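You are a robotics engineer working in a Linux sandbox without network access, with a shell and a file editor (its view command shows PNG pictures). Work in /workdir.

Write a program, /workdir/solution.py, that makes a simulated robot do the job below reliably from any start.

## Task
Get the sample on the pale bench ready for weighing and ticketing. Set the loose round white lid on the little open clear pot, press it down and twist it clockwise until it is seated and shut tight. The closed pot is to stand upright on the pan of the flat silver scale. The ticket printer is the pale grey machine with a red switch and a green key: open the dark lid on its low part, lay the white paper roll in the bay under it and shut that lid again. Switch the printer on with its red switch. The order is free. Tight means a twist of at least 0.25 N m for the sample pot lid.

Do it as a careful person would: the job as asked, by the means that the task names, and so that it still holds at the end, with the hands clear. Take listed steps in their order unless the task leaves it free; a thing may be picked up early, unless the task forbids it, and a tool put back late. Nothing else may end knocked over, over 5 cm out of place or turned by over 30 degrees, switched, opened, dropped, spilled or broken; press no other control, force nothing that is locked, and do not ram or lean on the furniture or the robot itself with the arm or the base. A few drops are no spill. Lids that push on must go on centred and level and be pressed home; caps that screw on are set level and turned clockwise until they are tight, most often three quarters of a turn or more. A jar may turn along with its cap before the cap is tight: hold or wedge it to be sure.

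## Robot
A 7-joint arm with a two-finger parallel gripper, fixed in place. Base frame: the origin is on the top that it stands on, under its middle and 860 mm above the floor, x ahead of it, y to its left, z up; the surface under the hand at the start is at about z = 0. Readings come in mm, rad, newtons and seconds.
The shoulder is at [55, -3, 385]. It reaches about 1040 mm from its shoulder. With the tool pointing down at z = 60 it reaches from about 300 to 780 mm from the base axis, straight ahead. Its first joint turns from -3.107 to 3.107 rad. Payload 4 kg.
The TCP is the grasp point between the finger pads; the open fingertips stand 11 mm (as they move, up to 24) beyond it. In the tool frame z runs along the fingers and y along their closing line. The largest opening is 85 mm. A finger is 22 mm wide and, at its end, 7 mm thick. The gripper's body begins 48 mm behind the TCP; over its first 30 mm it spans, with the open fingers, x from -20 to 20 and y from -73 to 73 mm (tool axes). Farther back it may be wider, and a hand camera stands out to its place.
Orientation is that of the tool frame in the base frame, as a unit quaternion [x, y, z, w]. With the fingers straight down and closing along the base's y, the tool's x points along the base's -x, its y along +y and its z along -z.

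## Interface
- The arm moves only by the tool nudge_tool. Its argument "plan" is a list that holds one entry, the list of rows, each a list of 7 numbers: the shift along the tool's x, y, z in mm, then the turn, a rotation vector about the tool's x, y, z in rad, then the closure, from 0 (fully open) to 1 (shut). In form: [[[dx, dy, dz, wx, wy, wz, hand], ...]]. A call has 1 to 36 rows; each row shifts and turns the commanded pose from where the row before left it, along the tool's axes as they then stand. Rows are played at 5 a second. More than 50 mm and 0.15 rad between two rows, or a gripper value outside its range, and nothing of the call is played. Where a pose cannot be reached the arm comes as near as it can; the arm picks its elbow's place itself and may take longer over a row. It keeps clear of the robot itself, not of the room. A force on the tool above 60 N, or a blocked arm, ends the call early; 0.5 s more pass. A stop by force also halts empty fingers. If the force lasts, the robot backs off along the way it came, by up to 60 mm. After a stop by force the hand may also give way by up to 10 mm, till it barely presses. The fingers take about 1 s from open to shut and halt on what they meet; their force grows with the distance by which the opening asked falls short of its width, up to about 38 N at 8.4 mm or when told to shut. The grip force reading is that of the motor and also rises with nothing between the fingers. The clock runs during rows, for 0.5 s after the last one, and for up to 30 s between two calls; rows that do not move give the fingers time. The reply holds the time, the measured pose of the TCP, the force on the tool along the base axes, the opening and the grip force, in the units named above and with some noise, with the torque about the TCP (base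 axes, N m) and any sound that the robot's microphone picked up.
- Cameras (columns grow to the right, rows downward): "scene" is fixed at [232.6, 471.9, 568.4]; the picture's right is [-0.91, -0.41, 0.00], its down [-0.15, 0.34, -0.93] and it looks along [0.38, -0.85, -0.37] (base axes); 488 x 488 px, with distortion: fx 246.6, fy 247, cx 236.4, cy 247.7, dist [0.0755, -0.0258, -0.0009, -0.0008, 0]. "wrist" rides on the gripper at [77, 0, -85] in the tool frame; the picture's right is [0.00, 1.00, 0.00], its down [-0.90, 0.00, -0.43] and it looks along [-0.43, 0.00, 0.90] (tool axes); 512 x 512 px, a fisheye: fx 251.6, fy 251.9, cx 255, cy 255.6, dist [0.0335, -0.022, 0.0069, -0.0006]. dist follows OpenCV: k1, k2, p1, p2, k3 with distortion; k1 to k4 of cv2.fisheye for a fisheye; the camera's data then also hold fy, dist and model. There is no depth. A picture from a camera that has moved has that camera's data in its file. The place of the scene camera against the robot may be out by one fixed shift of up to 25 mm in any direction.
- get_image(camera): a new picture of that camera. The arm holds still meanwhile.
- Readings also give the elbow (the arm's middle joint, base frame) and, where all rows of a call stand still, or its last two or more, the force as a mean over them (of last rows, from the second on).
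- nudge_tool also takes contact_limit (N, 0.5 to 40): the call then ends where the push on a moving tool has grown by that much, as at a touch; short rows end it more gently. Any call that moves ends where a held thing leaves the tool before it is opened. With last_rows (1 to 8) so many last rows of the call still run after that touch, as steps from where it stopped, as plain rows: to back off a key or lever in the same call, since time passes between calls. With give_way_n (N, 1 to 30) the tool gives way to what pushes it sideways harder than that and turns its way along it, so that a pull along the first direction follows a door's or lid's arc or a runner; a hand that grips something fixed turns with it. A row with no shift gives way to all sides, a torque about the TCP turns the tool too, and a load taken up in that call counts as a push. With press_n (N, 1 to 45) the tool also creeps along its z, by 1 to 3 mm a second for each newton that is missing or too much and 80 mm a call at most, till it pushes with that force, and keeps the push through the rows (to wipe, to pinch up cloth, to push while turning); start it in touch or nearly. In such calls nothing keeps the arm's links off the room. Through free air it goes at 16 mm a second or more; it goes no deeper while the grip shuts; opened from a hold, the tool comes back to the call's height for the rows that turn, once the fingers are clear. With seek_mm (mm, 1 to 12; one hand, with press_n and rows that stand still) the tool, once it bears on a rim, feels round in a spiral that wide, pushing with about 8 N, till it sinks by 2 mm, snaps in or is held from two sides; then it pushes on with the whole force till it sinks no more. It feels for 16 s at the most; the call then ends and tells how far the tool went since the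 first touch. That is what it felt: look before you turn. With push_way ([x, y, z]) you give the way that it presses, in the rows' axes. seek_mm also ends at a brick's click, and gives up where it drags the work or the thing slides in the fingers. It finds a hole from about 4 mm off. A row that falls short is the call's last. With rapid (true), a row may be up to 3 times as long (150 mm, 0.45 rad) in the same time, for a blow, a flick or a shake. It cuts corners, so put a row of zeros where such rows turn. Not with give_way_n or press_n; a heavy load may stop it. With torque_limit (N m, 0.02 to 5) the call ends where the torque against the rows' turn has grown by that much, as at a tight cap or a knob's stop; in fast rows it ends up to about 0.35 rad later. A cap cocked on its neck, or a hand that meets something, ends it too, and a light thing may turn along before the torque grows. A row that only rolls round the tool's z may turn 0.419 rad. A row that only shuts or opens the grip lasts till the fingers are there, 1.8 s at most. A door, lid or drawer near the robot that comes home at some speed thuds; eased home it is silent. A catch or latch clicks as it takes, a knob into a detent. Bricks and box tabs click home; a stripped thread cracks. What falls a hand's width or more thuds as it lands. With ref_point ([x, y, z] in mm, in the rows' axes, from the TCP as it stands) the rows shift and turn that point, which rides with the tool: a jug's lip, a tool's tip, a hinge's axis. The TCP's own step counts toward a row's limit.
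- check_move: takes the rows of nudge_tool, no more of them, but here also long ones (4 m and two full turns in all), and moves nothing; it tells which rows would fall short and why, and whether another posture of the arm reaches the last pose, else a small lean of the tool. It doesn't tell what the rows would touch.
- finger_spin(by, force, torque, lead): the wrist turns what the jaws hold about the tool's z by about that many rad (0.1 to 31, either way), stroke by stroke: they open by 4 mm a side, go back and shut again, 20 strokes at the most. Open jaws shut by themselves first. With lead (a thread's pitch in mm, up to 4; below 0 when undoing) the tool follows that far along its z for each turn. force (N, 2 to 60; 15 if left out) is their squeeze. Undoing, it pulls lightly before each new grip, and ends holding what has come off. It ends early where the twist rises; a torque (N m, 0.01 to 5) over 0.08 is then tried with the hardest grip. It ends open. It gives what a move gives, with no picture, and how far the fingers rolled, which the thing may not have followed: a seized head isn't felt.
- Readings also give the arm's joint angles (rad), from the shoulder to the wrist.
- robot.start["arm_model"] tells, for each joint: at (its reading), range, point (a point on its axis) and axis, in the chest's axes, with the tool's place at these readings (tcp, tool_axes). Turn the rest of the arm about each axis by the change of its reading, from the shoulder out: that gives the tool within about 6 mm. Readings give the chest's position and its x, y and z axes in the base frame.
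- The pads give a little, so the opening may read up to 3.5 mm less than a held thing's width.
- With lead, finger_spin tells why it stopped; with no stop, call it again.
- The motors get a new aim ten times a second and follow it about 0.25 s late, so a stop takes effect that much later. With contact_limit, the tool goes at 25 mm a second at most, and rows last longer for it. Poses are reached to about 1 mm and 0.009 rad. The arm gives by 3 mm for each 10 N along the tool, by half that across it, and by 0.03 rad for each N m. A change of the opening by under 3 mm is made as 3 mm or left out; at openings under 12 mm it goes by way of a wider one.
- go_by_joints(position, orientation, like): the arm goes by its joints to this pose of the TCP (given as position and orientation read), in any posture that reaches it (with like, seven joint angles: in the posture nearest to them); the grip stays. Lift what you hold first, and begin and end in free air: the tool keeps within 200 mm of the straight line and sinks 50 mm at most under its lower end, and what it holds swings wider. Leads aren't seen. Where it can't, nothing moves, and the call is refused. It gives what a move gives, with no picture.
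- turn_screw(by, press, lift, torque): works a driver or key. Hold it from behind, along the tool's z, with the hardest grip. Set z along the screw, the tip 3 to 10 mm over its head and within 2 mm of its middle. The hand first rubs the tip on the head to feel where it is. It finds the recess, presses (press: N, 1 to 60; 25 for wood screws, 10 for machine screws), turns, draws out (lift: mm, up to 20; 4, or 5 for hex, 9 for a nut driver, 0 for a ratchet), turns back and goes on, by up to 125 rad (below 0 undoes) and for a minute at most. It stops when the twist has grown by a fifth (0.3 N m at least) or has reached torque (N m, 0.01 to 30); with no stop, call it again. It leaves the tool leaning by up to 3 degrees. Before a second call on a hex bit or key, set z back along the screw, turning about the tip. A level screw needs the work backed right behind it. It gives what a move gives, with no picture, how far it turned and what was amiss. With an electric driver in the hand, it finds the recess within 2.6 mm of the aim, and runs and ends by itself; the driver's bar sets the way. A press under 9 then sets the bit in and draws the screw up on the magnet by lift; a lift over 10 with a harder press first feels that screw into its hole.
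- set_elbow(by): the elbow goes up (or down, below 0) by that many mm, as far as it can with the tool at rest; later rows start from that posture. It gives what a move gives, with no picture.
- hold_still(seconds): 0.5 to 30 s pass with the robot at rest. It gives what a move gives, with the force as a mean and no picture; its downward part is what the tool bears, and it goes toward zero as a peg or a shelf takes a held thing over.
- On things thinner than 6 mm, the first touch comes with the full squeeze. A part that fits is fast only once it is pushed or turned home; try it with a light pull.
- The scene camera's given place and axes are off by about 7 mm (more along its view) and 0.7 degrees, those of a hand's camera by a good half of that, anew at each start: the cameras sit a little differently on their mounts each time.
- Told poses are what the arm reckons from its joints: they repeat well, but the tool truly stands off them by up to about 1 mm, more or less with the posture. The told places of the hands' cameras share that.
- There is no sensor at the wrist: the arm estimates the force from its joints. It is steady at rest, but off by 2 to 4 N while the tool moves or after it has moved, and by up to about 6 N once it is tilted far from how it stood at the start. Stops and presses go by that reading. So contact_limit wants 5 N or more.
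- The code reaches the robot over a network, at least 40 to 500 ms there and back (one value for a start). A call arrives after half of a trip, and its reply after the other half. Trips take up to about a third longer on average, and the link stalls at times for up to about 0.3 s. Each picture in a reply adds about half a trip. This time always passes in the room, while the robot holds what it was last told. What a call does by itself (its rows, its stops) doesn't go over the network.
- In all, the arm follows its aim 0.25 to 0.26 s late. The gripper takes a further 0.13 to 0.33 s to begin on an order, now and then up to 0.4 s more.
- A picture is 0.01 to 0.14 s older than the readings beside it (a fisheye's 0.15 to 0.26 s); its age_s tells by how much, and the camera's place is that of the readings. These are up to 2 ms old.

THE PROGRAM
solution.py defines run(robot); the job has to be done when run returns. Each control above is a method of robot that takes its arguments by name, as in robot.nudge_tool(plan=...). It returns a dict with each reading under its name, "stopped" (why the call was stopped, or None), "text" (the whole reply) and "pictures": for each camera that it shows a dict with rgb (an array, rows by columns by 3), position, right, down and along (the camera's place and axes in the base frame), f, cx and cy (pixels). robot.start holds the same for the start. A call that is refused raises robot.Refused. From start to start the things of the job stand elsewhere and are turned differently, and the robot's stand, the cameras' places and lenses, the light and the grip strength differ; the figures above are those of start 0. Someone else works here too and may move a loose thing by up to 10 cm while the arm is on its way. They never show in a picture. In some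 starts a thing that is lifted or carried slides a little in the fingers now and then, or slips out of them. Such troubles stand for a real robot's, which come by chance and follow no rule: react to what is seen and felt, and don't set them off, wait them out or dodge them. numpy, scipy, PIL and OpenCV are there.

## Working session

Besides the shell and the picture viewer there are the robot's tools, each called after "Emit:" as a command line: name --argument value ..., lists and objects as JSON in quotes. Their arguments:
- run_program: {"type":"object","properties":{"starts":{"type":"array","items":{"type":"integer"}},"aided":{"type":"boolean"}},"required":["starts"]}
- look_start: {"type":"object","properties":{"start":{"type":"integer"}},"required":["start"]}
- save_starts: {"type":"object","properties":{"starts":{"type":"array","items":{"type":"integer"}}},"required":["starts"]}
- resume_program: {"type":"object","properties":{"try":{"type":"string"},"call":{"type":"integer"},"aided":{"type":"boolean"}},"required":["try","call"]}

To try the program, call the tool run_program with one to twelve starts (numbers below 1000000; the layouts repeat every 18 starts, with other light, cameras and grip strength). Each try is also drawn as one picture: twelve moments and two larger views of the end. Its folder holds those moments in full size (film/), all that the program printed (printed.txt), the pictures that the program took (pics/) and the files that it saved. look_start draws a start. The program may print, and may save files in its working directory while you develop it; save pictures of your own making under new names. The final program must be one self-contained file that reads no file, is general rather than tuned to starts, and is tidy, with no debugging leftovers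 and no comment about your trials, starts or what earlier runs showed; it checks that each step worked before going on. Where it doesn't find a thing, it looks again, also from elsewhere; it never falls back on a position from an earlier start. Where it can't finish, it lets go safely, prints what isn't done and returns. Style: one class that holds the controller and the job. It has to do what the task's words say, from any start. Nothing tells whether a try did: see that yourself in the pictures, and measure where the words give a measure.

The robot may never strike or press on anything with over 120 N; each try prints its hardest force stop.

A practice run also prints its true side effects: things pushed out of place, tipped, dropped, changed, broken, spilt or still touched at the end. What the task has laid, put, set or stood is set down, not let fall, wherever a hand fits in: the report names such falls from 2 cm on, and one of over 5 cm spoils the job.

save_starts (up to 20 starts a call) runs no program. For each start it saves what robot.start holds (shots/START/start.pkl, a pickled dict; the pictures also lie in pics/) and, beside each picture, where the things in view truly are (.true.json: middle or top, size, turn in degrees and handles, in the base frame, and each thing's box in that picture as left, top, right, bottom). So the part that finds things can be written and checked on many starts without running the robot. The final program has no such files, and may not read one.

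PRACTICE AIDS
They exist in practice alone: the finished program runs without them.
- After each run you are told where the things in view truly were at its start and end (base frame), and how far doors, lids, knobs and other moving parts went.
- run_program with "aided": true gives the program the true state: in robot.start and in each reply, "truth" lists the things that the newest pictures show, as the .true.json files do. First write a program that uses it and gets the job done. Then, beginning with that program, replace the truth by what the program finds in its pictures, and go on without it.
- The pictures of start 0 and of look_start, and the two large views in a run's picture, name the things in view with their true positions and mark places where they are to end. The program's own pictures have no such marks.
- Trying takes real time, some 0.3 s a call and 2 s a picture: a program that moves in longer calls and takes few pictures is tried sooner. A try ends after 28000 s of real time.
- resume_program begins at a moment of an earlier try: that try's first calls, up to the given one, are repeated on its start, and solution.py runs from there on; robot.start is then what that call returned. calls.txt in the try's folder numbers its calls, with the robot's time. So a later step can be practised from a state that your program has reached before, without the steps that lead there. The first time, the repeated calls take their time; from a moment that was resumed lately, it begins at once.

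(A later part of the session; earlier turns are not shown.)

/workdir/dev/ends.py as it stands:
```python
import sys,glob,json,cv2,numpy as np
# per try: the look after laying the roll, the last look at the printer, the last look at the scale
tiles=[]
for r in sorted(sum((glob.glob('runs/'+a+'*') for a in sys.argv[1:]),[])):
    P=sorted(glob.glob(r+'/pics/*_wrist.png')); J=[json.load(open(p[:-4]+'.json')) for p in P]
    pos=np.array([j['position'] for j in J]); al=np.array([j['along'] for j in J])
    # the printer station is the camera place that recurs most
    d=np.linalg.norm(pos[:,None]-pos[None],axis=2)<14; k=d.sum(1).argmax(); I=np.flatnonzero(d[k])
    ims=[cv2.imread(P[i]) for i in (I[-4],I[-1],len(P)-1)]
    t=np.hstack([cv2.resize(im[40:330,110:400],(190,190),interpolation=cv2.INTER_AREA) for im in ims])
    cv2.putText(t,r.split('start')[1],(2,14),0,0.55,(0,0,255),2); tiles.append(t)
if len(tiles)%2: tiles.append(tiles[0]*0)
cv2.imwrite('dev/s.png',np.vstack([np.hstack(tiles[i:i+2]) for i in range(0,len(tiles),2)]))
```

Emit:
run_program --starts '[224,225,226,227,228,229,230,231,232,233,234,235]'

```text
start 224: the program ran to its end; ended at 402 s after 195 calls; force stops 0; side effects: none; picture: runs/059_start224/film.png
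truly, at the start (base frame, mm): sample pot middle [365.0, 394.0, 20.0], turned 122.0 degrees; check scale pan top [437.0, 1.0, 18.0], turned -135.0 degrees; ticket roll lid middle [792.0, 101.0, 110.0], turned to -0.0 degrees (shut 0.0, open 105.0); ticket roll middle [638.0, 445.0, 26.0], turned -106.0 degrees; ticket station power switch middle [762.0, 176.0, 72.0], turned to -8.0 degrees (shut -8.0, open 8.0)
truly, at the end (base frame, mm): sample pot middle [437.0, 1.0, 38.0], turned 59.0 degrees; check scale pan top [437.0, 1.0, 18.0], turned -135.0 degrees; ticket roll lid middle [792.0, 101.0, 110.0], turned to -0.0 degrees (shut 0.0, open 105.0); ticket station power switch middle [762.0, 176.0, 72.0], turned to 8.0 degrees (shut -8.0, open 8.0); sample pot lid middle [437.0, 1.0, 55.0], turned -81.0 degrees; slate blue tester bottle pump middle [528.0, -231.0, 194.0], slid to -0.0 (shut 0.0, open 8.0); check scale middle [424.0, 14.0, 9.0], turned -135.0 degrees; check scale tare button middle [325.0, 36.0, 19.0], slid to -0.0 (shut 0.0, open 2.0); rubber stamp middle [601.0, 106.0, 39.0], turned -125.0 degrees; copper brown shampoo bottle pump middle [444.0, -328.0, 206.0], slid to -0.0 (shut 0.0, open 8.0); slate blue tester bottle middle [530.0, -233.0, 88.0], turned -135.0 degrees; ink pad middle [636.0, -99.0, 8.0], turned -135.0 degrees; return slip card middle [534.0, 216.0, 0.0], turned -131.0 degrees; copper brown shampoo bottle middle [446.0, -332.0, 93.0], turned -135.0 degrees; green print key middle [724.0, 136.0, 73.0], slid to -0.0 (shut 0.0, open 4.0); price ticket station plug middle [776.0, -83.0, 85.0], turned -135.0 degrees
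truly, parts that move: ticket roll lid turns from 0 (shut) to 105 (open) degrees: -0 at the start, -0 to 103.7 on the way, -0 at the end; ticket station power switch turns from -8 (shut) to 8 (open) degrees: -8 at the start, -8 to 8 on the way, 8 at the end; green print key slides from 0 (shut) to 4 (open) mm: -0 at the start, -0 to -0 on the way, -0 at the end; check scale tare button slides from 0 (shut) to 2 (open) mm: -0 at the start, -0 to -0 on the way, -0 at the end; slate blue tester bottle pump slides from 0 (shut) to 8 (open) mm: -0 at the start, -0 to -0 on the way, -0 at the end; copper brown shampoo bottle pump slides from 0 (shut) to 8 (open) mm: -0 at the start, -0 to -0 on the way, -0 at the end; sage green hair oil box flap turns from 0 (shut) to 160 (open) degrees: -0 at the start, -0 to -0 on the way, -0 at the end; sage green hair oil box flap turns from 0 (shut) to 160 (open) degrees: -0 at the start, -0 to -0 on the way, -0 at the end
The job is done.

start 225: the program ran to its end; ended at 353 s after 205 calls; force stops 0; side effects: ticket roll was let fall 2 cm into its place; picture: runs/059_start225/film.png
truly, at the start (base frame, mm): sample pot middle [168.0, -250.0, 20.0], turned 99.0 degrees; check scale pan top [72.0, -508.0, 18.0], turned 135.0 degrees; ticket roll lid middle [172.0, -863.0, 110.0], turned to -0.0 degrees (shut 0.0, open 105.0); ticket roll middle [625.0, -576.0, 26.0], turned 15.0 degrees; slate blue tester bottle pump middle [-160.0, -599.0, 194.0], slid to -0.0 (shut 0.0, open 8.0); copper brown shampoo bottle pump middle [-258.0, -515.0, 206.0], slid to -0.0 (shut 0.0, open 8.0); check scale middle [85.0, -495.0, 9.0], turned 135.0 degrees; check scale tare button middle [107.0, -395.0, 19.0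], slid to -0.0 (shut 0.0, open 2.0); slate blue tester bottle middle [-163.0, -601.0, 88.0], turned 135.0 degrees; sage green hair oil box flap middle [-324.0, -423.0, 152.0], turned to -0.0 degrees (shut 0.0, open 160.0); copper brown shampoo bottle middle [-262.0, -516.0, 93.0], turned 135.0 degrees; hair oil box flap middle [-179.0, -158.0, 152.0], turned to -0.0 degrees (shut 0.0, open 160.0); rubber stamp middle [177.0, -672.0, 39.0], turned 145.0 degrees; white price ticket middle [-318.0, -742.0, 457.0], turned 135.0 degrees; ink pad middle [-28.0, -707.0, 8.0], turned 135.0 degrees
truly, at the end (base frame, mm): sample pot middle [72.0, -508.0, 38.0], turned -11.0 degrees; check scale pan top [72.0, -508.0, 18.0], turned 135.0 degrees; ticket roll lid middle [171.0, -863.0, 110.0], turned to -0.0 degrees (shut 0.0, open 105.0); sample pot lid middle [72.0, -508.0, 55.0], turned 119.0 degrees; slate blue tester bottle pump middle [-160.0, -599.0, 194.0], slid to -0.0 (shut 0.0, open 8.0); check scale middle [85.0, -495.0, 9.0], turned 135.0 degrees; check scale tare button middle [107.0, -395.0, 19.0], slid to -0.0 (shut 0.0, open 2.0); rubber stamp middle [177.0, -672.0, 39.0], turned 145.0 degrees; copper brown shampoo bottle pump middle [-258.0, -515.0, 206.0], slid to -0.0 (shut 0.0, open 8.0); slate blue tester bottle middle [-163.0, -601.0, 88.0], turned 135.0 degrees; ink pad middle [-28.0, -707.0, 8.0], turned 135.0 degrees; return slip card middle [286.0, -605.0, 0.0], turned 139.0 degrees; copper brown shampoo bottle middle [-262.0, -516.0, 93.0], turned 135.0 degrees; green print key middle [207.0, -794.0, 73.0], slid to -0.0 (shut 0.0, open 4.0); sage green hair oil box flap middle [-324.0, -423.0, 152.0], turned to -0.0 degrees (shut 0.0, open 160.0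); price ticket station plug middle [-13.0, -847.0, 85.0], turned 135.0 degrees
truly, parts that move: ticket roll lid turns from 0 (shut) to 105 (open) degrees: -0 at the start, -0 to 105 on the way, -0 at the end; slate blue tester bottle pump slides from 0 (shut) to 8 (open) mm: -0 at the start, -0 to -0 on the way, -0 at the end; copper brown shampoo bottle pump slides from 0 (shut) to 8 (open) mm: -0 at the start, -0 to -0 on the way, -0 at the end; check scale tare button slides from 0 (shut) to 2 (open) mm: -0 at the start, -0 to -0 on the way, -0 at the end; sage green hair oil box flap turns from 0 (shut) to 160 (open) degrees: -0 at the start, -0 to -0 on the way, -0 at the end; hair oil box flap turns from 0 (shut) to 160 (open) degrees: -0 at the start, -0 to -0 on the way, -0 at the end; sage green hair oil box flap turns from 0 (shut) to 160 (open) degrees: -0 at the start, -0 to -0 on the way, -0 at the end; sage green hair oil box flap turns from 0 (shut) to 160 (open) degrees: -0 at the start, -0 to -0 on the way, -0 at the end
The job is done.

start 226: the program ran to its end; ended at 435 s after 231 calls; force stops 0; side effects: none; picture: runs/059_start226/film.png
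truly, at the start (base frame, mm): sample pot middle [182.0, 226.0, 20.0], turned 133.0 degrees; check scale pan top [437.0, 72.0, 18.0], turned -135.0 degrees; ticket roll lid middle [792.0, 172.0, 110.0], turned to -0.0 degrees (shut 0.0, open 105.0); ticket roll middle [432.0, 612.0, 26.0], turned -153.0 degrees; ticket station power switch middle [762.0, 247.0, 72.0], turned to -8.0 degrees (shut -8.0, open 8.0); slate blue tester bottle pump middle [528.0, -160.0, 194.0], slid to -0.0 (shut 0.0, open 8.0); check scale middle [424.0, 85.0, 9.0], turned -135.0 degrees; copper brown shampoo bottle pump middle [444.0, -258.0, 206.0], slid to -0.0 (shut 0.0, open 8.0); rubber stamp middle [601.0, 177.0, 39.0], turned -125.0 degrees; slate blue tester bottle middle [530.0, -163.0, 88.0], turned -135.0 degrees; check scale tare button middle [325.0, 107.0, 19.0], slid to -0.0 (shut 0.0, open 2.0); ink pad middle [636.0, -28.0, 8.0], turned -135.0 degrees; green print key middle [723.0, 207.0, 73.0], slid to -0.0 (shut 0.0, open 4.0); price ticket station plug middle [776.0, -13.0, 85.0], turned -135.0 degrees; return slip card middle [534.0, 286.0, 0.0], turned -131.0 degrees
truly, at the end (base frame, mm): sample pot middle [436.0, 72.0, 38.0], turned 23.0 degrees; check scale pan top [437.0, 72.0, 18.0], turned -135.0 degrees; ticket roll lid middle [792.0, 172.0, 110.0], turned to -0.0 degrees (shut 0.0, open 105.0); ticket station power switch middle [762.0, 247.0, 72.0], turned to 8.0 degrees (shut -8.0, open 8.0); sample pot lid middle [436.0, 72.0, 55.0], turned -140.0 degrees; slate blue tester bottle pump middle [528.0, -160.0, 194.0], slid to -0.0 (shut 0.0, open 8.0); check scale middle [424.0, 85.0, 9.0], turned -135.0 degrees; check scale tare button middle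 [325.0, 107.0, 19.0], slid to -0.0 (shut 0.0, open 2.0); copper brown shampoo bottle pump middle [444.0, -258.0, 206.0], slid to -0.0 (shut 0.0, open 8.0); slate blue tester bottle middle [530.0, -163.0, 88.0], turned -135.0 degrees; rubber stamp middle [601.0, 177.0, 39.0], turned -125.0 degrees; ink pad middle [636.0, -28.0, 8.0], turned -135.0 degrees; return slip card middle [534.0, 286.0, 0.0], turned -131.0 degrees; copper brown shampoo bottle middle [446.0, -262.0, 93.0], turned -135.0 degrees; green print key middle [723.0, 207.0, 73.0], slid to -0.0 (shut 0.0, open 4.0); sage green hair oil box flap middle [352.0, -324.0, 152.0], turned to -0.0 degrees (shut 0.0, open 160.0)
truly, parts that move: ticket roll lid turns from 0 (shut) to 105 (open) degrees: -0 at the start, -0 to 103.8 on the way, -0 at the end; ticket station power switch turns from -8 (shut) to 8 (open) degrees: -8 at the start, -8 to 8 on the way, 8 at the end; slate blue tester bottle pump slides from 0 (shut) to 8 (open) mm: -0 at the start, -0 to -0 on the way, -0 at the end; copper brown shampoo bottle pump slides from 0 (shut) to 8 (open) mm: -0 at the start, -0 to -0 on the way, -0 at the end; check scale tare button slides from 0 (shut) to 2 (open) mm: -0 at the start, -0 to -0 on the way, -0 at the end; green print key slides from 0 (shut) to 4 (open) mm: -0 at the start, -0 to -0 on the way, -0 at the end; sage green hair oil box flap turns from 0 (shut) to 160 (open) degrees: -0 at the start, -0 to -0 on the way, -0 at the end; sage green hair oil box flap turns from 0 (shut) to 160 (open) degrees: -0 at the start, -0 to -0 on the way, -0 at the end
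The job is done.

start 227: the program ran to its end; ended at 437 s after 223 calls; force stops 0; side effects: none; picture: runs/059_start227/film.png
truly, at the start (base frame, mm): sample pot middle [437.0, -51.0, 20.0], turned 146.0 degrees; check scale pan top [360.0, -258.0, 18.0], turned 180.0 degrees; ticket roll lid middle [681.0, -439.0, 110.0], turned to -0.0 degrees (shut 0.0, open 105.0); ticket roll middle [670.0, 62.0, 26.0], turned -110.0 degrees; ticket station power switch middle [713.0, -364.0, 72.0], turned to -8.0 degrees (shut -8.0, open 8.0); sample pot lid middle [520.0, -40.0, 6.0], turned -180.0 degrees; check scale tare button middle [305.0, -154.0, 19.0], slid to -0.0 (shut 0.0, open 2.0); return slip card middle [580.0, -175.0, 0.0], turned -176.0 degrees; check scale middle [360.0, -240.0, 9.0], turned 180.0 degrees; rubber stamp middle [550.0, -300.0, 39.0], turned -170.0 degrees
truly, at the end (base frame, mm): sample pot middle [361.0, -258.0, 38.0], turned 67.0 degrees; check scale pan top [360.0, -258.0, 18.0], turned -180.0 degrees; ticket roll lid middle [681.0, -439.0, 110.0], turned to -0.0 degrees (shut 0.0, open 105.0); ticket station power switch middle [713.0, -364.0, 72.0], turned to 8.0 degrees (shut -8.0, open 8.0); sample pot lid middle [361.0, -258.0, 55.0], turned -162.0 degrees; slate blue tester bottle pump middle [260.0, -487.0, 194.0], slid to -0.0 (shut 0.0, open 8.0); check scale middle [360.0, -240.0, 9.0], turned -180.0 degrees; check scale tare button middle [305.0, -154.0, 19.0], slid to -0.0 (shut 0.0, open 2.0); copper brown shampoo bottle pump middle [132.0, -496.0, 206.0], slid to -0.0 (shut 0.0, open 8.0); slate blue tester bottle middle [260.0, -490.0, 88.0], turned -180.0 degrees; rubber stamp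 middle [550.0, -300.0, 39.0], turned -170.0 degrees; ink pad middle [430.0, -470.0, 8.0], turned -180.0 degrees; return slip card middle [580.0, -175.0, 0.0], turned -176.0 degrees; copper brown shampoo bottle middle [130.0, -500.0, 93.0], turned 180.0 degrees; green print key middle [658.0, -365.0, 73.0], slid to -0.0 (shut 0.0, open 4.0); sage green hair oil box flap middle [20.0, -478.0, 152.0], turned to -0.0 degrees (shut 0.0, open 160.0)
truly, parts that move: ticket roll lid turns from 0 (shut) to 105 (open) degrees: -0 at the start, -0 to 105 on the way, -0 at the end; ticket station power switch turns from -8 (shut) to 8 (open) degrees: -8 at the start, -8 to 8 on the way, 8 at the end; check scale tare button slides from 0 (shut) to 2 (open) mm: -0 at the start, -0 to -0 on the way, -0 at the end; sage green hair oil box flap turns from 0 (shut) to 160 (open) degrees: -0 at the start, -0 to -0 on the way, -0 at the end; copper brown shampoo bottle pump slides from 0 (shut) to 8 (open) mm: -0 at the start, -0 to -0 on the way, -0 at the end; slate blue tester bottle pump slides from 0 (shut) to 8 (open) mm: -0 at the start, -0 to -0 on the way, -0 at the end; sage green hair oil box flap turns from 0 (shut) to 160 (open) degrees: -0 at the start, -0 to -0 on the way, -0 at the end; plum shampoo box flap turns from 0 (shut) to 160 (open) degrees: -0 at the start, -0 to -0 on the way, -0 at the end
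Setback: the fingers missed the roll.
The job is done.

start 228: the program ran to its end; ended at 351 s after 206 calls; force stops 0; side effects: none; picture: runs/059_start228/film.png
truly, at the start (base frame, mm): sample pot middle [694.0, -13.0, 20.0], turned 120.0 degrees; check scale pan top [540.0, 258.0, 18.0], turned 0.0 degrees; ticket roll lid middle [219.0, 439.0, 110.0], turned to -0.0 degrees (shut 0.0, open 105.0); ticket roll middle [322.0, -61.0, 26.0], turned 171.0 degrees; ticket roll bay top [217.0, 447.0, 35.0], turned 0.0 degrees; ticket station power switch middle [187.0, 364.0, 72.0], turned to -8.0 degrees (shut -8.0, open 8.0); sample pot lid middle [380.0, 40.0, 6.0], turned 0.0 degrees; check scale tare button middle [595.0, 154.0, 19.0], slid to -0.0 (shut 0.0, open 2.0)
truly, at the end (base frame, mm): sample pot middle [540.0, 258.0, 38.0], turned 69.0 degrees; check scale pan top [540.0, 258.0, 18.0], turned 0.0 degrees; ticket roll lid middle [218.0, 439.0, 110.0], turned to -0.0 degrees (shut 0.0, open 105.0); ticket station power switch middle [187.0, 364.0, 72.0], turned to 8.0 degrees (shut -8.0, open 8.0); sample pot lid middle [540.0, 258.0, 55.0], turned 45.0 degrees; check scale middle [540.0, 240.0, 9.0], turned 0.0 degrees; slate blue tester bottle pump middle [640.0, 487.0, 194.0], slid to -0.0 (shut 0.0, open 8.0); check scale tare button middle [595.0, 154.0, 19.0], slid to -0.0 (shut 0.0, open 2.0); rubber stamp middle [350.0, 300.0, 39.0], turned 10.0 degrees; slate blue tester bottle middle [640.0, 490.0, 88.0], turned 0.0 degrees; return slip card middle [320.0, 175.0, 0.0], turned 4.0 degrees; copper brown shampoo bottle pump middle [768.0, 496.0, 206.0], slid to -0.0 (shut 0.0, open 8.0); ink pad middle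 [470.0, 470.0, 8.0], turned 0.0 degrees; green print key middle [242.0, 366.0, 73.0], slid to -0.0 (shut 0.0, open 4.0); price ticket station plug middle [360.0, 558.0, 85.0], turned 0.0 degrees; copper brown shampoo bottle middle [770.0, 500.0, 93.0], turned 0.0 degrees
truly, parts that move: ticket roll lid turns from 0 (shut) to 105 (open) degrees: -0 at the start, -0 to 105 on the way, -0 at the end; ticket station power switch turns from -8 (shut) to 8 (open) degrees: -8 at the start, -8 to 8 on the way, 8 at the end; check scale tare button slides from 0 (shut) to 2 (open) mm: -0 at the start, -0 to -0 on the way, -0 at the end; spray bottle trigger turns from 0 (shut) to 20 (open) degrees: -0 at the start, -0 to -0 on the way, -0 at the end; green print key slides from 0 (shut) to 4 (open) mm: -0 at the start, -0 to -0 on the way, -0 at the end; slate blue tester bottle pump slides from 0 (shut) to 8 (open) mm: -0 at the start, -0 to -0 on the way, -0 at the end; copper brown shampoo bottle pump slides from 0 (shut) to 8 (open) mm: -0 at the start, -0 to -0 on the way, -0 at the end; hair oil box flap turns from 0 (shut) to 160 (open) degrees: -0 at the start, -0 to -0 on the way, -0 at the end
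The job is done.

start 229: the program ran to its end; ended at 379 s after 202 calls; force stops 0; side effects: none; picture: runs/059_start229/film.png
truly, at the start (base frame, mm): sample pot middle [244.0, 149.0, 20.0], turned 87.0 degrees; check scale pan top [437.0, 72.0, 18.0], turned -135.0 degrees; ticket roll lid middle [792.0, 172.0, 110.0], turned to -0.0 degrees (shut 0.0, open 105.0); ticket roll middle [573.0, 488.0, 26.0], turned -6.0 degrees; ticket station power switch middle [762.0, 247.0, 72.0], turned to -8.0 degrees (shut -8.0, open 8.0); copper brown shampoo bottle pump middle [444.0, -258.0, 206.0], slid to -0.0 (shut 0.0, open 8.0); slate blue tester bottle pump middle [528.0, -160.0, 194.0], slid to -0.0 (shut 0.0, open 8.0); sage green hair oil box flap middle [352.0, -324.0, 152.0], turned to -0.0 degrees (shut 0.0, open 160.0); white price ticket middle [671.0, -318.0, 457.0], turned -135.0 degrees; slate blue tester bottle middle [530.0, -163.0, 88.0], turned -135.0 degrees; copper brown shampoo bottle middle [446.0, -262.0, 93.0], turned -135.0 degrees; scalp cream flip lid middle [675.0, -371.0, 473.0], turned to -0.0 degrees (shut 0.0, open 150.0); sage green hair oil box flap middle [274.0, -374.0, 152.0], turned to -0.0 degrees (shut 0.0, open 160.0); white scalp cream tube middle [675.0, -371.0, 559.0], turned 15.0 degrees; white scalp cream tube middle [625.0, -421.0, 559.0], turned -134.0 degrees; sage green hair oil box middle [354.0, -325.0, 76.0], turned -141.0 degrees
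truly, at the end (base frame, mm): sample pot middle [437.0, 72.0, 38.0], turned 11.0 degrees; check scale pan top [437.0, 72.0, 18.0], turned -135.0 degrees; ticket roll lid middle [792.0, 172.0, 110.0], turned to -0.0 degrees (shut 0.0, open 105.0); ticket station power switch middle [762.0, 247.0, 72.0], turned to 8.0 degrees (shut -8.0, open 8.0); sample pot lid middle [437.0, 72.0, 55.0], turned -109.0 degrees; slate blue tester bottle pump middle [528.0, -160.0, 194.0], slid to -0.0 (shut 0.0, open 8.0); check scale middle [424.0, 85.0, 9.0], turned -135.0 degrees; check scale tare button middle [325.0, 107.0, 19.0], slid to -0.0 (shut 0.0, open 2.0); copper brown shampoo bottle pump middle [444.0, -258.0, 206.0], slid to -0.0 (shut 0.0, open 8.0); rubber stamp middle [601.0, 177.0, 39.0], turned -125.0 degrees; slate blue tester bottle middle [530.0, -163.0, 88.0], turned -135.0 degrees; ink pad middle [636.0, -28.0, 8.0], turned -135.0 degrees; return slip card middle [534.0, 286.0, 0.0], turned -131.0 degrees; copper brown shampoo bottle middle [446.0, -262.0, 93.0], turned -135.0 degrees; green print key middle [723.0, 207.0, 73.0], slid to -0.0 (shut 0.0, open 4.0); sage green hair oil box flap middle [352.0, -324.0, 152.0], turned to -0.0 degrees (shut 0.0, open 160.0)
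truly, parts that move: ticket roll lid turns from 0 (shut) to 105 (open) degrees: -0 at the start, -0 to 103.6 on the way, -0 at the end; ticket station power switch turns from -8 (shut) to 8 (open) degrees: -8 at the start, -8 to 8 on the way, 8 at the end; copper brown shampoo bottle pump slides from 0 (shut) to 8 (open) mm: -0 at the start, -0 to -0 on the way, -0 at the end; slate blue tester bottle pump slides from 0 (shut) to 8 (open) mm: -0 at the start, -0 to -0 on the way, -0 at the end; sage green hair oil box flap turns from 0 (shut) to 160 (open) degrees: -0 at the start, -0 to -0 on the way, -0 at the end; scalp cream flip lid turns from 0 (shut) to 150 (open) degrees: -0 at the start, -0 to -0 on the way, -0 at the end; sage green hair oil box flap turns from 0 (shut) to 160 (open) degrees: -0 at the start, -0 to -0 on the way, -0 at the end; plum shampoo box flap turns from 0 (shut) to 160 (open) degrees: -0 at the start, -0 to -0 on the way, -0 at the end
The job is done.

start 230: the program ran to its end; ended at 354 s after 183 calls; force stops 0; side effects: none; picture: runs/059_start230/film.png
truly, at the start (base frame, mm): sample pot middle [410.0, 88.0, 20.0], turned 3.0 degrees; check scale pan top [410.0, -258.0, 18.0], turned 180.0 degrees; ticket roll lid middle [731.0, -439.0, 110.0], turned to -0.0 degrees (shut 0.0, open 105.0); ticket roll middle [925.0, -49.0, 26.0], turned -126.0 degrees; ticket station power switch middle [763.0, -364.0, 72.0], turned to -8.0 degrees (shut -8.0, open 8.0)
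truly, at the end (base frame, mm): sample pot middle [410.0, -259.0, 38.0], turned -101.0 degrees; check scale pan top [410.0, -258.0, 18.0], turned -180.0 degrees; ticket roll lid middle [731.0, -439.0, 110.0], turned to -0.0 degrees (shut 0.0, open 105.0); sample pot lid middle [410.0, -259.0, 55.0], turned -166.0 degrees; slate blue tester bottle pump middle [310.0, -487.0, 194.0], slid to -0.0 (shut 0.0, open 8.0); check scale middle [410.0, -240.0, 9.0], turned -180.0 degrees; check scale tare button middle [355.0, -154.0, 19.0], slid to -0.0 (shut 0.0, open 2.0); copper brown shampoo bottle pump middle [182.0, -496.0, 206.0], slid to -0.0 (shut 0.0, open 8.0); rubber stamp middle [600.0, -300.0, 39.0], turned -170.0 degrees; slate blue tester bottle middle [310.0, -490.0, 88.0], turned -180.0 degrees; ink pad middle [480.0, -470.0, 8.0], turned -180.0 degrees; return slip card middle [630.0, -175.0, 0.0], turned -176.0 degrees; copper brown shampoo bottle middle [180.0, -500.0, 93.0], turned 180.0 degrees; green print key middle [708.0, -365.0, 73.0], slid to -0.0 (shut 0.0, open 4.0); sage green hair oil box flap middle [70.0, -478.0, 152.0], turned to -0.0 degrees (shut 0.0, open 160.0); price ticket station plug middle [590.0, -558.0, 85.0], turned 180.0 degrees
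truly, parts that move: ticket roll lid turns from 0 (shut) to 105 (open) degrees: -0 at the start, -0 to 105 on the way, -0 at the end; ticket station power switch turns from -8 (shut) to 8 (open) degrees: -8 at the start, -8 to 8 on the way, 8 at the end; check scale tare button slides from 0 (shut) to 2 (open) mm: -0 at the start, -0 to -0 on the way, -0 at the end; slate blue tester bottle pump slides from 0 (shut) to 8 (open) mm: -0 at the start, -0 to -0 on the way, -0 at the end; copper brown shampoo bottle pump slides from 0 (shut) to 8 (open) mm: -0 at the start, -0 to -0 on the way, -0 at the end; green print key slides from 0 (shut) to 4 (open) mm: -0 at the start, -0 to -0 on the way, -0 at the end; sage green hair oil box flap turns from 0 (shut) to 160 (open) degrees: -0 at the start, -0 to -0 on the way, -0 at the end; sage green hair oil box flap turns from 0 (shut) to 160 (open) degrees: -0 at the start, -0 to -0 on the way, -0 at the end
The job is done.

start 231: the program ran to its end; ended at 368 s after 192 calls; force stops 0; side effects: none; picture: runs/059_start231/film.png
truly, at the start (base frame, mm): sample pot middle [386.0, 118.0, 20.0], turned 160.0 degrees; check scale pan top [360.0, -258.0, 18.0], turned 180.0 degrees; ticket roll lid middle [681.0, -439.0, 110.0], turned to -0.0 degrees (shut 0.0, open 105.0); ticket roll middle [914.0, -16.0, 26.0], turned -84.0 degrees; ticket station power switch middle [713.0, -364.0, 72.0], turned to -8.0 degrees (shut -8.0, open 8.0)
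truly, at the end (base frame, mm): sample pot middle [359.0, -258.0, 38.0], turned 64.0 degrees; check scale pan top [360.0, -258.0, 18.0], turned -180.0 degrees; ticket roll lid middle [682.0, -439.0, 110.0], turned to -0.0 degrees (shut 0.0, open 105.0); sample pot lid middle [359.0, -258.0, 55.0], turned -151.0 degrees; slate blue tester bottle pump middle [260.0, -487.0, 194.0], slid to -0.0 (shut 0.0, open 8.0); check scale middle [360.0, -240.0, 9.0], turned -180.0 degrees; check scale tare button middle [305.0, -154.0, 19.0], slid to -0.0 (shut 0.0, open 2.0); rubber stamp middle [550.0, -300.0, 39.0], turned -170.0 degrees; copper brown shampoo bottle pump middle [132.0, -496.0, 206.0], slid to -0.0 (shut 0.0, open 8.0); slate blue tester bottle middle [260.0, -490.0, 88.0], turned -180.0 degrees; ink pad middle [430.0, -470.0, 8.0], turned -180.0 degrees; return slip card middle [580.0, -175.0, 0.0], turned -176.0 degrees; copper brown shampoo bottle middle [130.0, -500.0, 93.0], turned 180.0 degrees; green print key middle [658.0, -366.0, 73.0], slid to -0.0 (shut 0.0, open 4.0); price ticket station plug middle [540.0, -558.0, 85.0], turned 180.0 degrees; sage green hair oil box flap middle [20.0, -478.0, 152.0], turned to -0.0 degrees (shut 0.0, open 160.0)
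truly, parts that move: ticket roll lid turns from 0 (shut) to 105 (open) degrees: -0 at the start, -0 to 102.8 on the way, -0 at the end; ticket station power switch turns from -8 (shut) to 8 (open) degrees: -8 at the start, -8 to 8 on the way, 8 at the end; check scale tare button slides from 0 (shut) to 2 (open) mm: -0 at the start, -0 to -0 on the way, -0 at the end; slate blue tester bottle pump slides from 0 (shut) to 8 (open) mm: -0 at the start, -0 to -0 on the way, -0 at the end; green print key slides from 0 (shut) to 4 (open) mm: -0 at the start, -0 to -0 on the way, -0 at the end; copper brown shampoo bottle pump slides from 0 (shut) to 8 (open) mm: -0 at the start, -0 to -0 on the way, -0 at the end; sage green hair oil box flap turns from 0 (shut) to 160 (open) degrees: -0 at the start, -0 to -0 on the way, -0 at the end; sage green hair oil box flap turns from 0 (shut) to 160 (open) degrees: -0 at the start, -0 to -0 on the way, -0 at the end
The job is done.

start 232: the program ran to its end; ended at 492 s after 234 calls; force stops 0; side effects: none; picture: runs/059_start232/film.png
truly, at the start (base frame, mm): sample pot middle [426.0, 61.0, 20.0], turned -5.0 degrees; check scale pan top [360.0, -258.0, 18.0], turned 180.0 degrees; ticket roll lid middle [681.0, -439.0, 110.0], turned to -0.0 degrees (shut 0.0, open 105.0); ticket roll middle [614.0, 43.0, 26.0], turned -102.0 degrees; ticket station power switch middle [713.0, -364.0, 72.0], turned to -8.0 degrees (shut -8.0, open 8.0); copper brown shampoo bottle pump middle [132.0, -496.0, 206.0], slid to -0.0 (shut 0.0, open 8.0); slate blue tester bottle pump middle [260.0, -487.0, 194.0], slid to -0.0 (shut 0.0, open 8.0); white price ticket middle [250.0, -700.0, 457.0],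 turned -180.0 degrees; white scalp cream tube middle [215.0, -740.0, 559.0], turned -30.0 degrees; white scalp cream tube middle [290.0, -740.0, 559.0], turned -178.0 degrees; sage green hair oil box flap middle [20.0, -478.0, 152.0], turned to -0.0 degrees (shut 0.0, open 160.0); slate blue tester bottle middle [260.0, -490.0, 88.0], turned -180.0 degrees; copper brown shampoo bottle middle [130.0, -500.0, 93.0], turned 180.0 degrees; sage green hair oil box flap middle [-70.0, -458.0, 152.0], turned to -0.0 degrees (shut 0.0, open 160.0)
truly, at the end (base frame, mm): sample pot middle [360.0, -258.0, 38.0], turned -115.0 degrees; check scale pan top [360.0, -258.0, 18.0], turned -180.0 degrees; ticket roll lid middle [681.0, -439.0, 110.0], turned to -0.0 degrees (shut 0.0, open 105.0); ticket station power switch middle [713.0, -364.0, 72.0], turned to 8.0 degrees (shut -8.0, open 8.0); sample pot lid middle [360.0, -258.0, 55.0], turned -178.0 degrees; slate blue tester bottle pump middle [260.0, -487.0, 194.0], slid to -0.0 (shut 0.0, open 8.0); check scale middle [360.0, -240.0, 9.0], turned -180.0 degrees; check scale tare button middle [305.0, -154.0, 19.0], slid to -0.0 (shut 0.0, open 2.0); copper brown shampoo bottle pump middle [132.0, -496.0, 206.0], slid to -0.0 (shut 0.0, open 8.0); rubber stamp middle [550.0, -300.0, 39.0], turned -170.0 degrees; slate blue tester bottle middle [260.0, -490.0, 88.0], turned -180.0 degrees; ink pad middle [430.0, -470.0, 8.0], turned -180.0 degrees; return slip card middle [580.0, -175.0, 0.0], turned -176.0 degrees; copper brown shampoo bottle middle [130.0, -500.0, 93.0], turned 180.0 degrees; green print key middle [658.0, -365.0, 73.0], slid to -0.0 (shut 0.0, open 4.0); sage green hair oil box flap middle [20.0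, -478.0, 152.0], turned to -0.0 degrees (shut 0.0, open 160.0)
truly, parts that move: ticket roll lid turns from 0 (shut) to 105 (open) degrees: -0 at the start, -0 to 105 on the way, -0 at the end; ticket station power switch turns from -8 (shut) to 8 (open) degrees: -8 at the start, -8 to 8 on the way, 8 at the end; copper brown shampoo bottle pump slides from 0 (shut) to 8 (open) mm: -0 at the start, -0 to -0 on the way, -0 at the end; slate blue tester bottle pump slides from 0 (shut) to 8 (open) mm: -0 at the start, -0 to -0 on the way, -0 at the end; sage green hair oil box flap turns from 0 (shut) to 160 (open) degrees: -0 at the start, -0 to -0 on the way, -0 at the end; sage green hair oil box flap turns from 0 (shut) to 160 (open) degrees: -0 at the start, -0 to -0 on the way, -0 at the end; plum shampoo box flap turns from 0 (shut) to 160 (open) degrees: -0 at the start, -0 to -0 on the way, -0 at the end; coral body wash bottle pump slides from 0 (shut) to 8 (open) mm: -0 at the start, -0 to -0 on the way, -0 at the end
Setback: the roll slipped out of the fingers.
Setback: the roll slipped out of the fingers.
The job is done.

start 233: the program ran to its end; ended at 419 s after 227 calls; force stops 0; side effects: none; picture: runs/059_start233/film.png
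truly, at the start (base frame, mm): sample pot middle [207.0, -200.0, 20.0], turned -16.0 degrees; check scale pan top [72.0, -437.0, 18.0], turned 135.0 degrees; ticket roll lid middle [172.0, -792.0, 110.0], turned to -0.0 degrees (shut 0.0, open 105.0); ticket roll middle [571.0, -486.0, 26.0], turned -171.0 degrees; slate blue tester bottle pump middle [-160.0, -528.0, 194.0], slid to -0.0 (shut 0.0, open 8.0); copper brown shampoo bottle pump middle [-258.0, -444.0, 206.0], slid to -0.0 (shut 0.0, open 8.0); slate blue tester bottle middle [-163.0, -530.0, 88.0], turned 135.0 degrees; sage green hair oil box flap middle [-324.0, -352.0, 152.0], turned to -0.0 degrees (shut 0.0, open 160.0)
truly, at the end (base frame, mm): sample pot middle [73.0, -438.0, 38.0], turned -71.0 degrees; check scale pan top [72.0, -437.0, 18.0], turned 135.0 degrees; ticket roll lid middle [171.0, -792.0, 110.0], turned to -0.0 degrees (shut 0.0, open 105.0); sample pot lid middle [73.0, -438.0, 55.0], turned -177.0 degrees; slate blue tester bottle pump middle [-160.0, -528.0, 194.0], slid to -0.0 (shut 0.0, open 8.0); check scale middle [85.0, -424.0, 9.0], turned 135.0 degrees; check scale tare button middle [107.0, -325.0, 19.0], slid to -0.0 (shut 0.0, open 2.0); rubber stamp middle [177.0, -601.0, 39.0], turned 145.0 degrees; copper brown shampoo bottle pump middle [-258.0, -444.0, 206.0], slid to -0.0 (shut 0.0, open 8.0); slate blue tester bottle middle [-163.0, -530.0, 88.0], turned 135.0 degrees; ink pad middle [-28.0, -636.0, 8.0], turned 135.0 degrees; return slip card middle [286.0, -534.0, 0.0], turned 139.0 degrees; copper brown shampoo bottle middle [-262.0, -445.0, 93.0], turned 135.0 degrees; green print key middle [207.0, -724.0, 73.0], slid to -0.0 (shut 0.0, open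 4.0); price ticket station plug middle [-13.0, -776.0, 85.0], turned 135.0 degrees; sage green hair oil box flap middle [-324.0, -352.0, 152.0], turned to -0.0 degrees (shut 0.0, open 160.0)
truly, parts that move: ticket roll lid turns from 0 (shut) to 105 (open) degrees: -0 at the start, -0 to 103.6 on the way, -0 at the end; slate blue tester bottle pump slides from 0 (shut) to 8 (open) mm: -0 at the start, -0 to -0 on the way, -0 at the end; copper brown shampoo bottle pump slides from 0 (shut) to 8 (open) mm: -0 at the start, -0 to -0 on the way, -0 at the end; sage green hair oil box flap turns from 0 (shut) to 160 (open) degrees: -0 at the start, -0 to -0 on the way, -0 at the end; sage green hair oil box flap turns from 0 (shut) to 160 (open) degrees: -0 at the start, -0 to -0 on the way, -0 at the end; check scale tare button slides from 0 (shut) to 2 (open) mm: -0 at the start, -0 to -0 on the way, -0 at the end; sage green hair oil box flap turns from 0 (shut) to 160 (open) degrees: -0 at the start, -0 to -0 on the way, -0 at the end; green print key slides from 0 (shut) to 4 (open) mm: -0 at the start, -0 to -0 on the way, -0 at the end
Setback: the roll slipped out of the fingers.
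The job is done.

start 234: the program ran to its end; ended at 397 s after 206 calls; force stops 0; side effects: none; picture: runs/059_start234/film.png
truly, at the start (base frame, mm): sample pot middle [280.0, -102.0, 20.0], turned 30.0 degrees; check scale pan top [360.0, -308.0, 18.0], turned 180.0 degrees; ticket roll lid middle [681.0, -489.0, 110.0], turned to -0.0 degrees (shut 0.0, open 105.0); ticket roll middle [658.0, -38.0, 26.0], turned 48.0 degrees; ticket station power switch middle [713.0, -414.0, 72.0], turned to -8.0 degrees (shut -8.0, open 8.0)
truly, at the end (base frame, mm): sample pot middle [361.0, -308.0, 38.0], turned -74.0 degrees; check scale pan top [360.0, -308.0, 18.0], turned 180.0 degrees; ticket roll lid middle [681.0, -489.0, 110.0], turned to -0.0 degrees (shut 0.0, open 105.0); ticket station power switch middle [713.0, -414.0, 72.0], turned to 8.0 degrees (shut -8.0, open 8.0); sample pot lid middle [361.0, -308.0, 55.0], turned 172.0 degrees; slate blue tester bottle pump middle [260.0, -537.0, 194.0], slid to -0.0 (shut 0.0, open 8.0); check scale middle [360.0, -290.0, 9.0], turned 180.0 degrees; check scale tare button middle [305.0, -204.0, 19.0], slid to -0.0 (shut 0.0, open 2.0); rubber stamp middle [550.0, -350.0, 39.0], turned -170.0 degrees; copper brown shampoo bottle pump middle [132.0, -547.0, 206.0], slid to -0.0 (shut 0.0, open 8.0); slate blue tester bottle middle [260.0, -540.0, 88.0], turned 180.0 degrees; ink pad middle [430.0, -520.0, 8.0], turned 180.0 degrees; return slip card middle [580.0, -225.0, 0.0], turned -176.0 degrees; copper brown shampoo bottle middle [130.0, -550.0, 93.0], turned 180.0 degrees; green print key middle [658.0, -415.0, 73.0], slid to -0.0 (shut 0.0, open 4.0); sage green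 hair oil box flap middle [20.0, -528.0, 152.0], turned to -0.0 degrees (shut 0.0, open 160.0)
truly, parts that move: ticket roll lid turns from 0 (shut) to 105 (open) degrees: -0 at the start, -0 to 103.5 on the way, -0 at the end; ticket station power switch turns from -8 (shut) to 8 (open) degrees: -8 at the start, -8 to 8 on the way, 8 at the end; check scale tare button slides from 0 (shut) to 2 (open) mm: -0 at the start, -0 to -0 on the way, -0 at the end; slate blue tester bottle pump slides from 0 (shut) to 8 (open) mm: -0 at the start, -0 to -0 on the way, -0 at the end; green print key slides from 0 (shut) to 4 (open) mm: -0 at the start, -0 to -0 on the way, -0 at the end; copper brown shampoo bottle pump slides from 0 (shut) to 8 (open) mm: -0 at the start, -0 to -0 on the way, -0 at the end; sage green hair oil box flap turns from 0 (shut) to 160 (open) degrees: -0 at the start, -0 to -0 on the way, -0 at the end; sage green hair oil box flap turns from 0 (shut) to 160 (open) degrees: -0 at the start, -0 to -0 on the way, -0 at the end
The job is done.

start 235: the program ran to its end; ended at 439 s after 206 calls; force stops 0; side effects: none; picture: runs/059_start235/film.png
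truly, at the start (base frame, mm): sample pot middle [581.0, 38.0, 20.0], turned -107.0 degrees; check scale pan top [410.0, -258.0, 18.0], turned 180.0 degrees; ticket roll lid middle [731.0, -439.0, 110.0], turned to -0.0 degrees (shut 0.0, open 105.0); ticket roll middle [690.0, -76.0, 26.0], turned 152.0 degrees; slate blue tester bottle pump middle [310.0, -487.0, 194.0], slid to -0.0 (shut 0.0, open 8.0); copper brown shampoo bottle pump middle [182.0, -496.0, 206.0], slid to -0.0 (shut 0.0, open 8.0); white price ticket middle [300.0, -700.0, 457.0], turned -180.0 degrees; slate blue tester bottle middle [310.0, -490.0, 88.0], turned -180.0 degrees; check scale middle [410.0, -240.0, 9.0], turned 180.0 degrees
truly, at the end (base frame, mm): sample pot middle [408.0, -257.0, 38.0], turned 175.0 degrees; check scale pan top [410.0, -258.0, 18.0], turned -180.0 degrees; ticket roll lid middle [732.0, -439.0, 110.0], turned to -0.0 degrees (shut 0.0, open 105.0); ticket roll bay top [733.0, -447.0, 35.0], turned -180.0 degrees; ticket station power switch middle [763.0, -364.0, 72.0], turned to 8.0 degrees (shut -8.0, open 8.0); sample pot lid middle [408.0, -257.0, 55.0], turned -149.0 degrees; slate blue tester bottle pump middle [310.0, -487.0, 194.0], slid to -0.0 (shut 0.0, open 8.0); check scale middle [410.0, -240.0, 9.0], turned -180.0 degrees; rubber stamp middle [600.0, -300.0, 39.0], turned -170.0 degrees; check scale tare button middle [355.0, -154.0, 19.0], slid to -0.0 (shut 0.0, open 2.0); slate blue tester bottle middle [310.0, -490.0, 88.0], turned -180.0 degrees; ink pad middle [480.0, -470.0, 8.0], turned -180.0 degrees; green print key middle [708.0, -366.0, 73.0], slid to -0.0 (shut 0.0, open 4.0); return slip card middle [630.0, -175.0, 0.0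], turned -176.0 degrees; copper brown shampoo bottle pump middle [182.0, -496.0, 206.0], slid to -0.0 (shut 0.0, open 8.0); price ticket station plug middle [590.0, -558.0, 85.0], turned 180.0 degrees
truly, parts that move: ticket roll lid turns from 0 (shut) to 105 (open) degrees: -0 at the start, -0 to 103.7 on the way, -0 at the end; slate blue tester bottle pump slides from 0 (shut) to 8 (open) mm: -0 at the start, -0 to -0 on the way, -0 at the end; copper brown shampoo bottle pump slides from 0 (shut) to 8 (open) mm: -0 at the start, -0 to -0 on the way, -0 at the end; sage green hair oil box flap turns from 0 (shut) to 160 (open) degrees: -0 at the start, -0 to -0 on the way, -0 at the end; sage green hair oil box flap turns from 0 (shut) to 160 (open) degrees: -0 at the start, -0 to -0 on the way, -0 at the end; hair oil box flap turns from 0 (shut) to 160 (open) degrees: -0 at the start, -0 to -0 on the way, -0 at the end; hair mask flip lid turns from 0 (shut) to 150 (open) degrees: -0 at the start, -0 to -0 on the way, -0 at the end; ticket station power switch turns from -8 (shut) to 8 (open) degrees: -8 at the start, -8 to 8 on the way, 8 at the end
The job is done.
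```

```bash
cd /workdir && python3 dev/ends.py 059 && grep -h "hardest\|Setback" runs/059_*/printed.txt | sort | uniq -c
```

```text
      1 Setback: the fingers missed the roll.
      3 Setback: the roll slipped out of the fingers.
```

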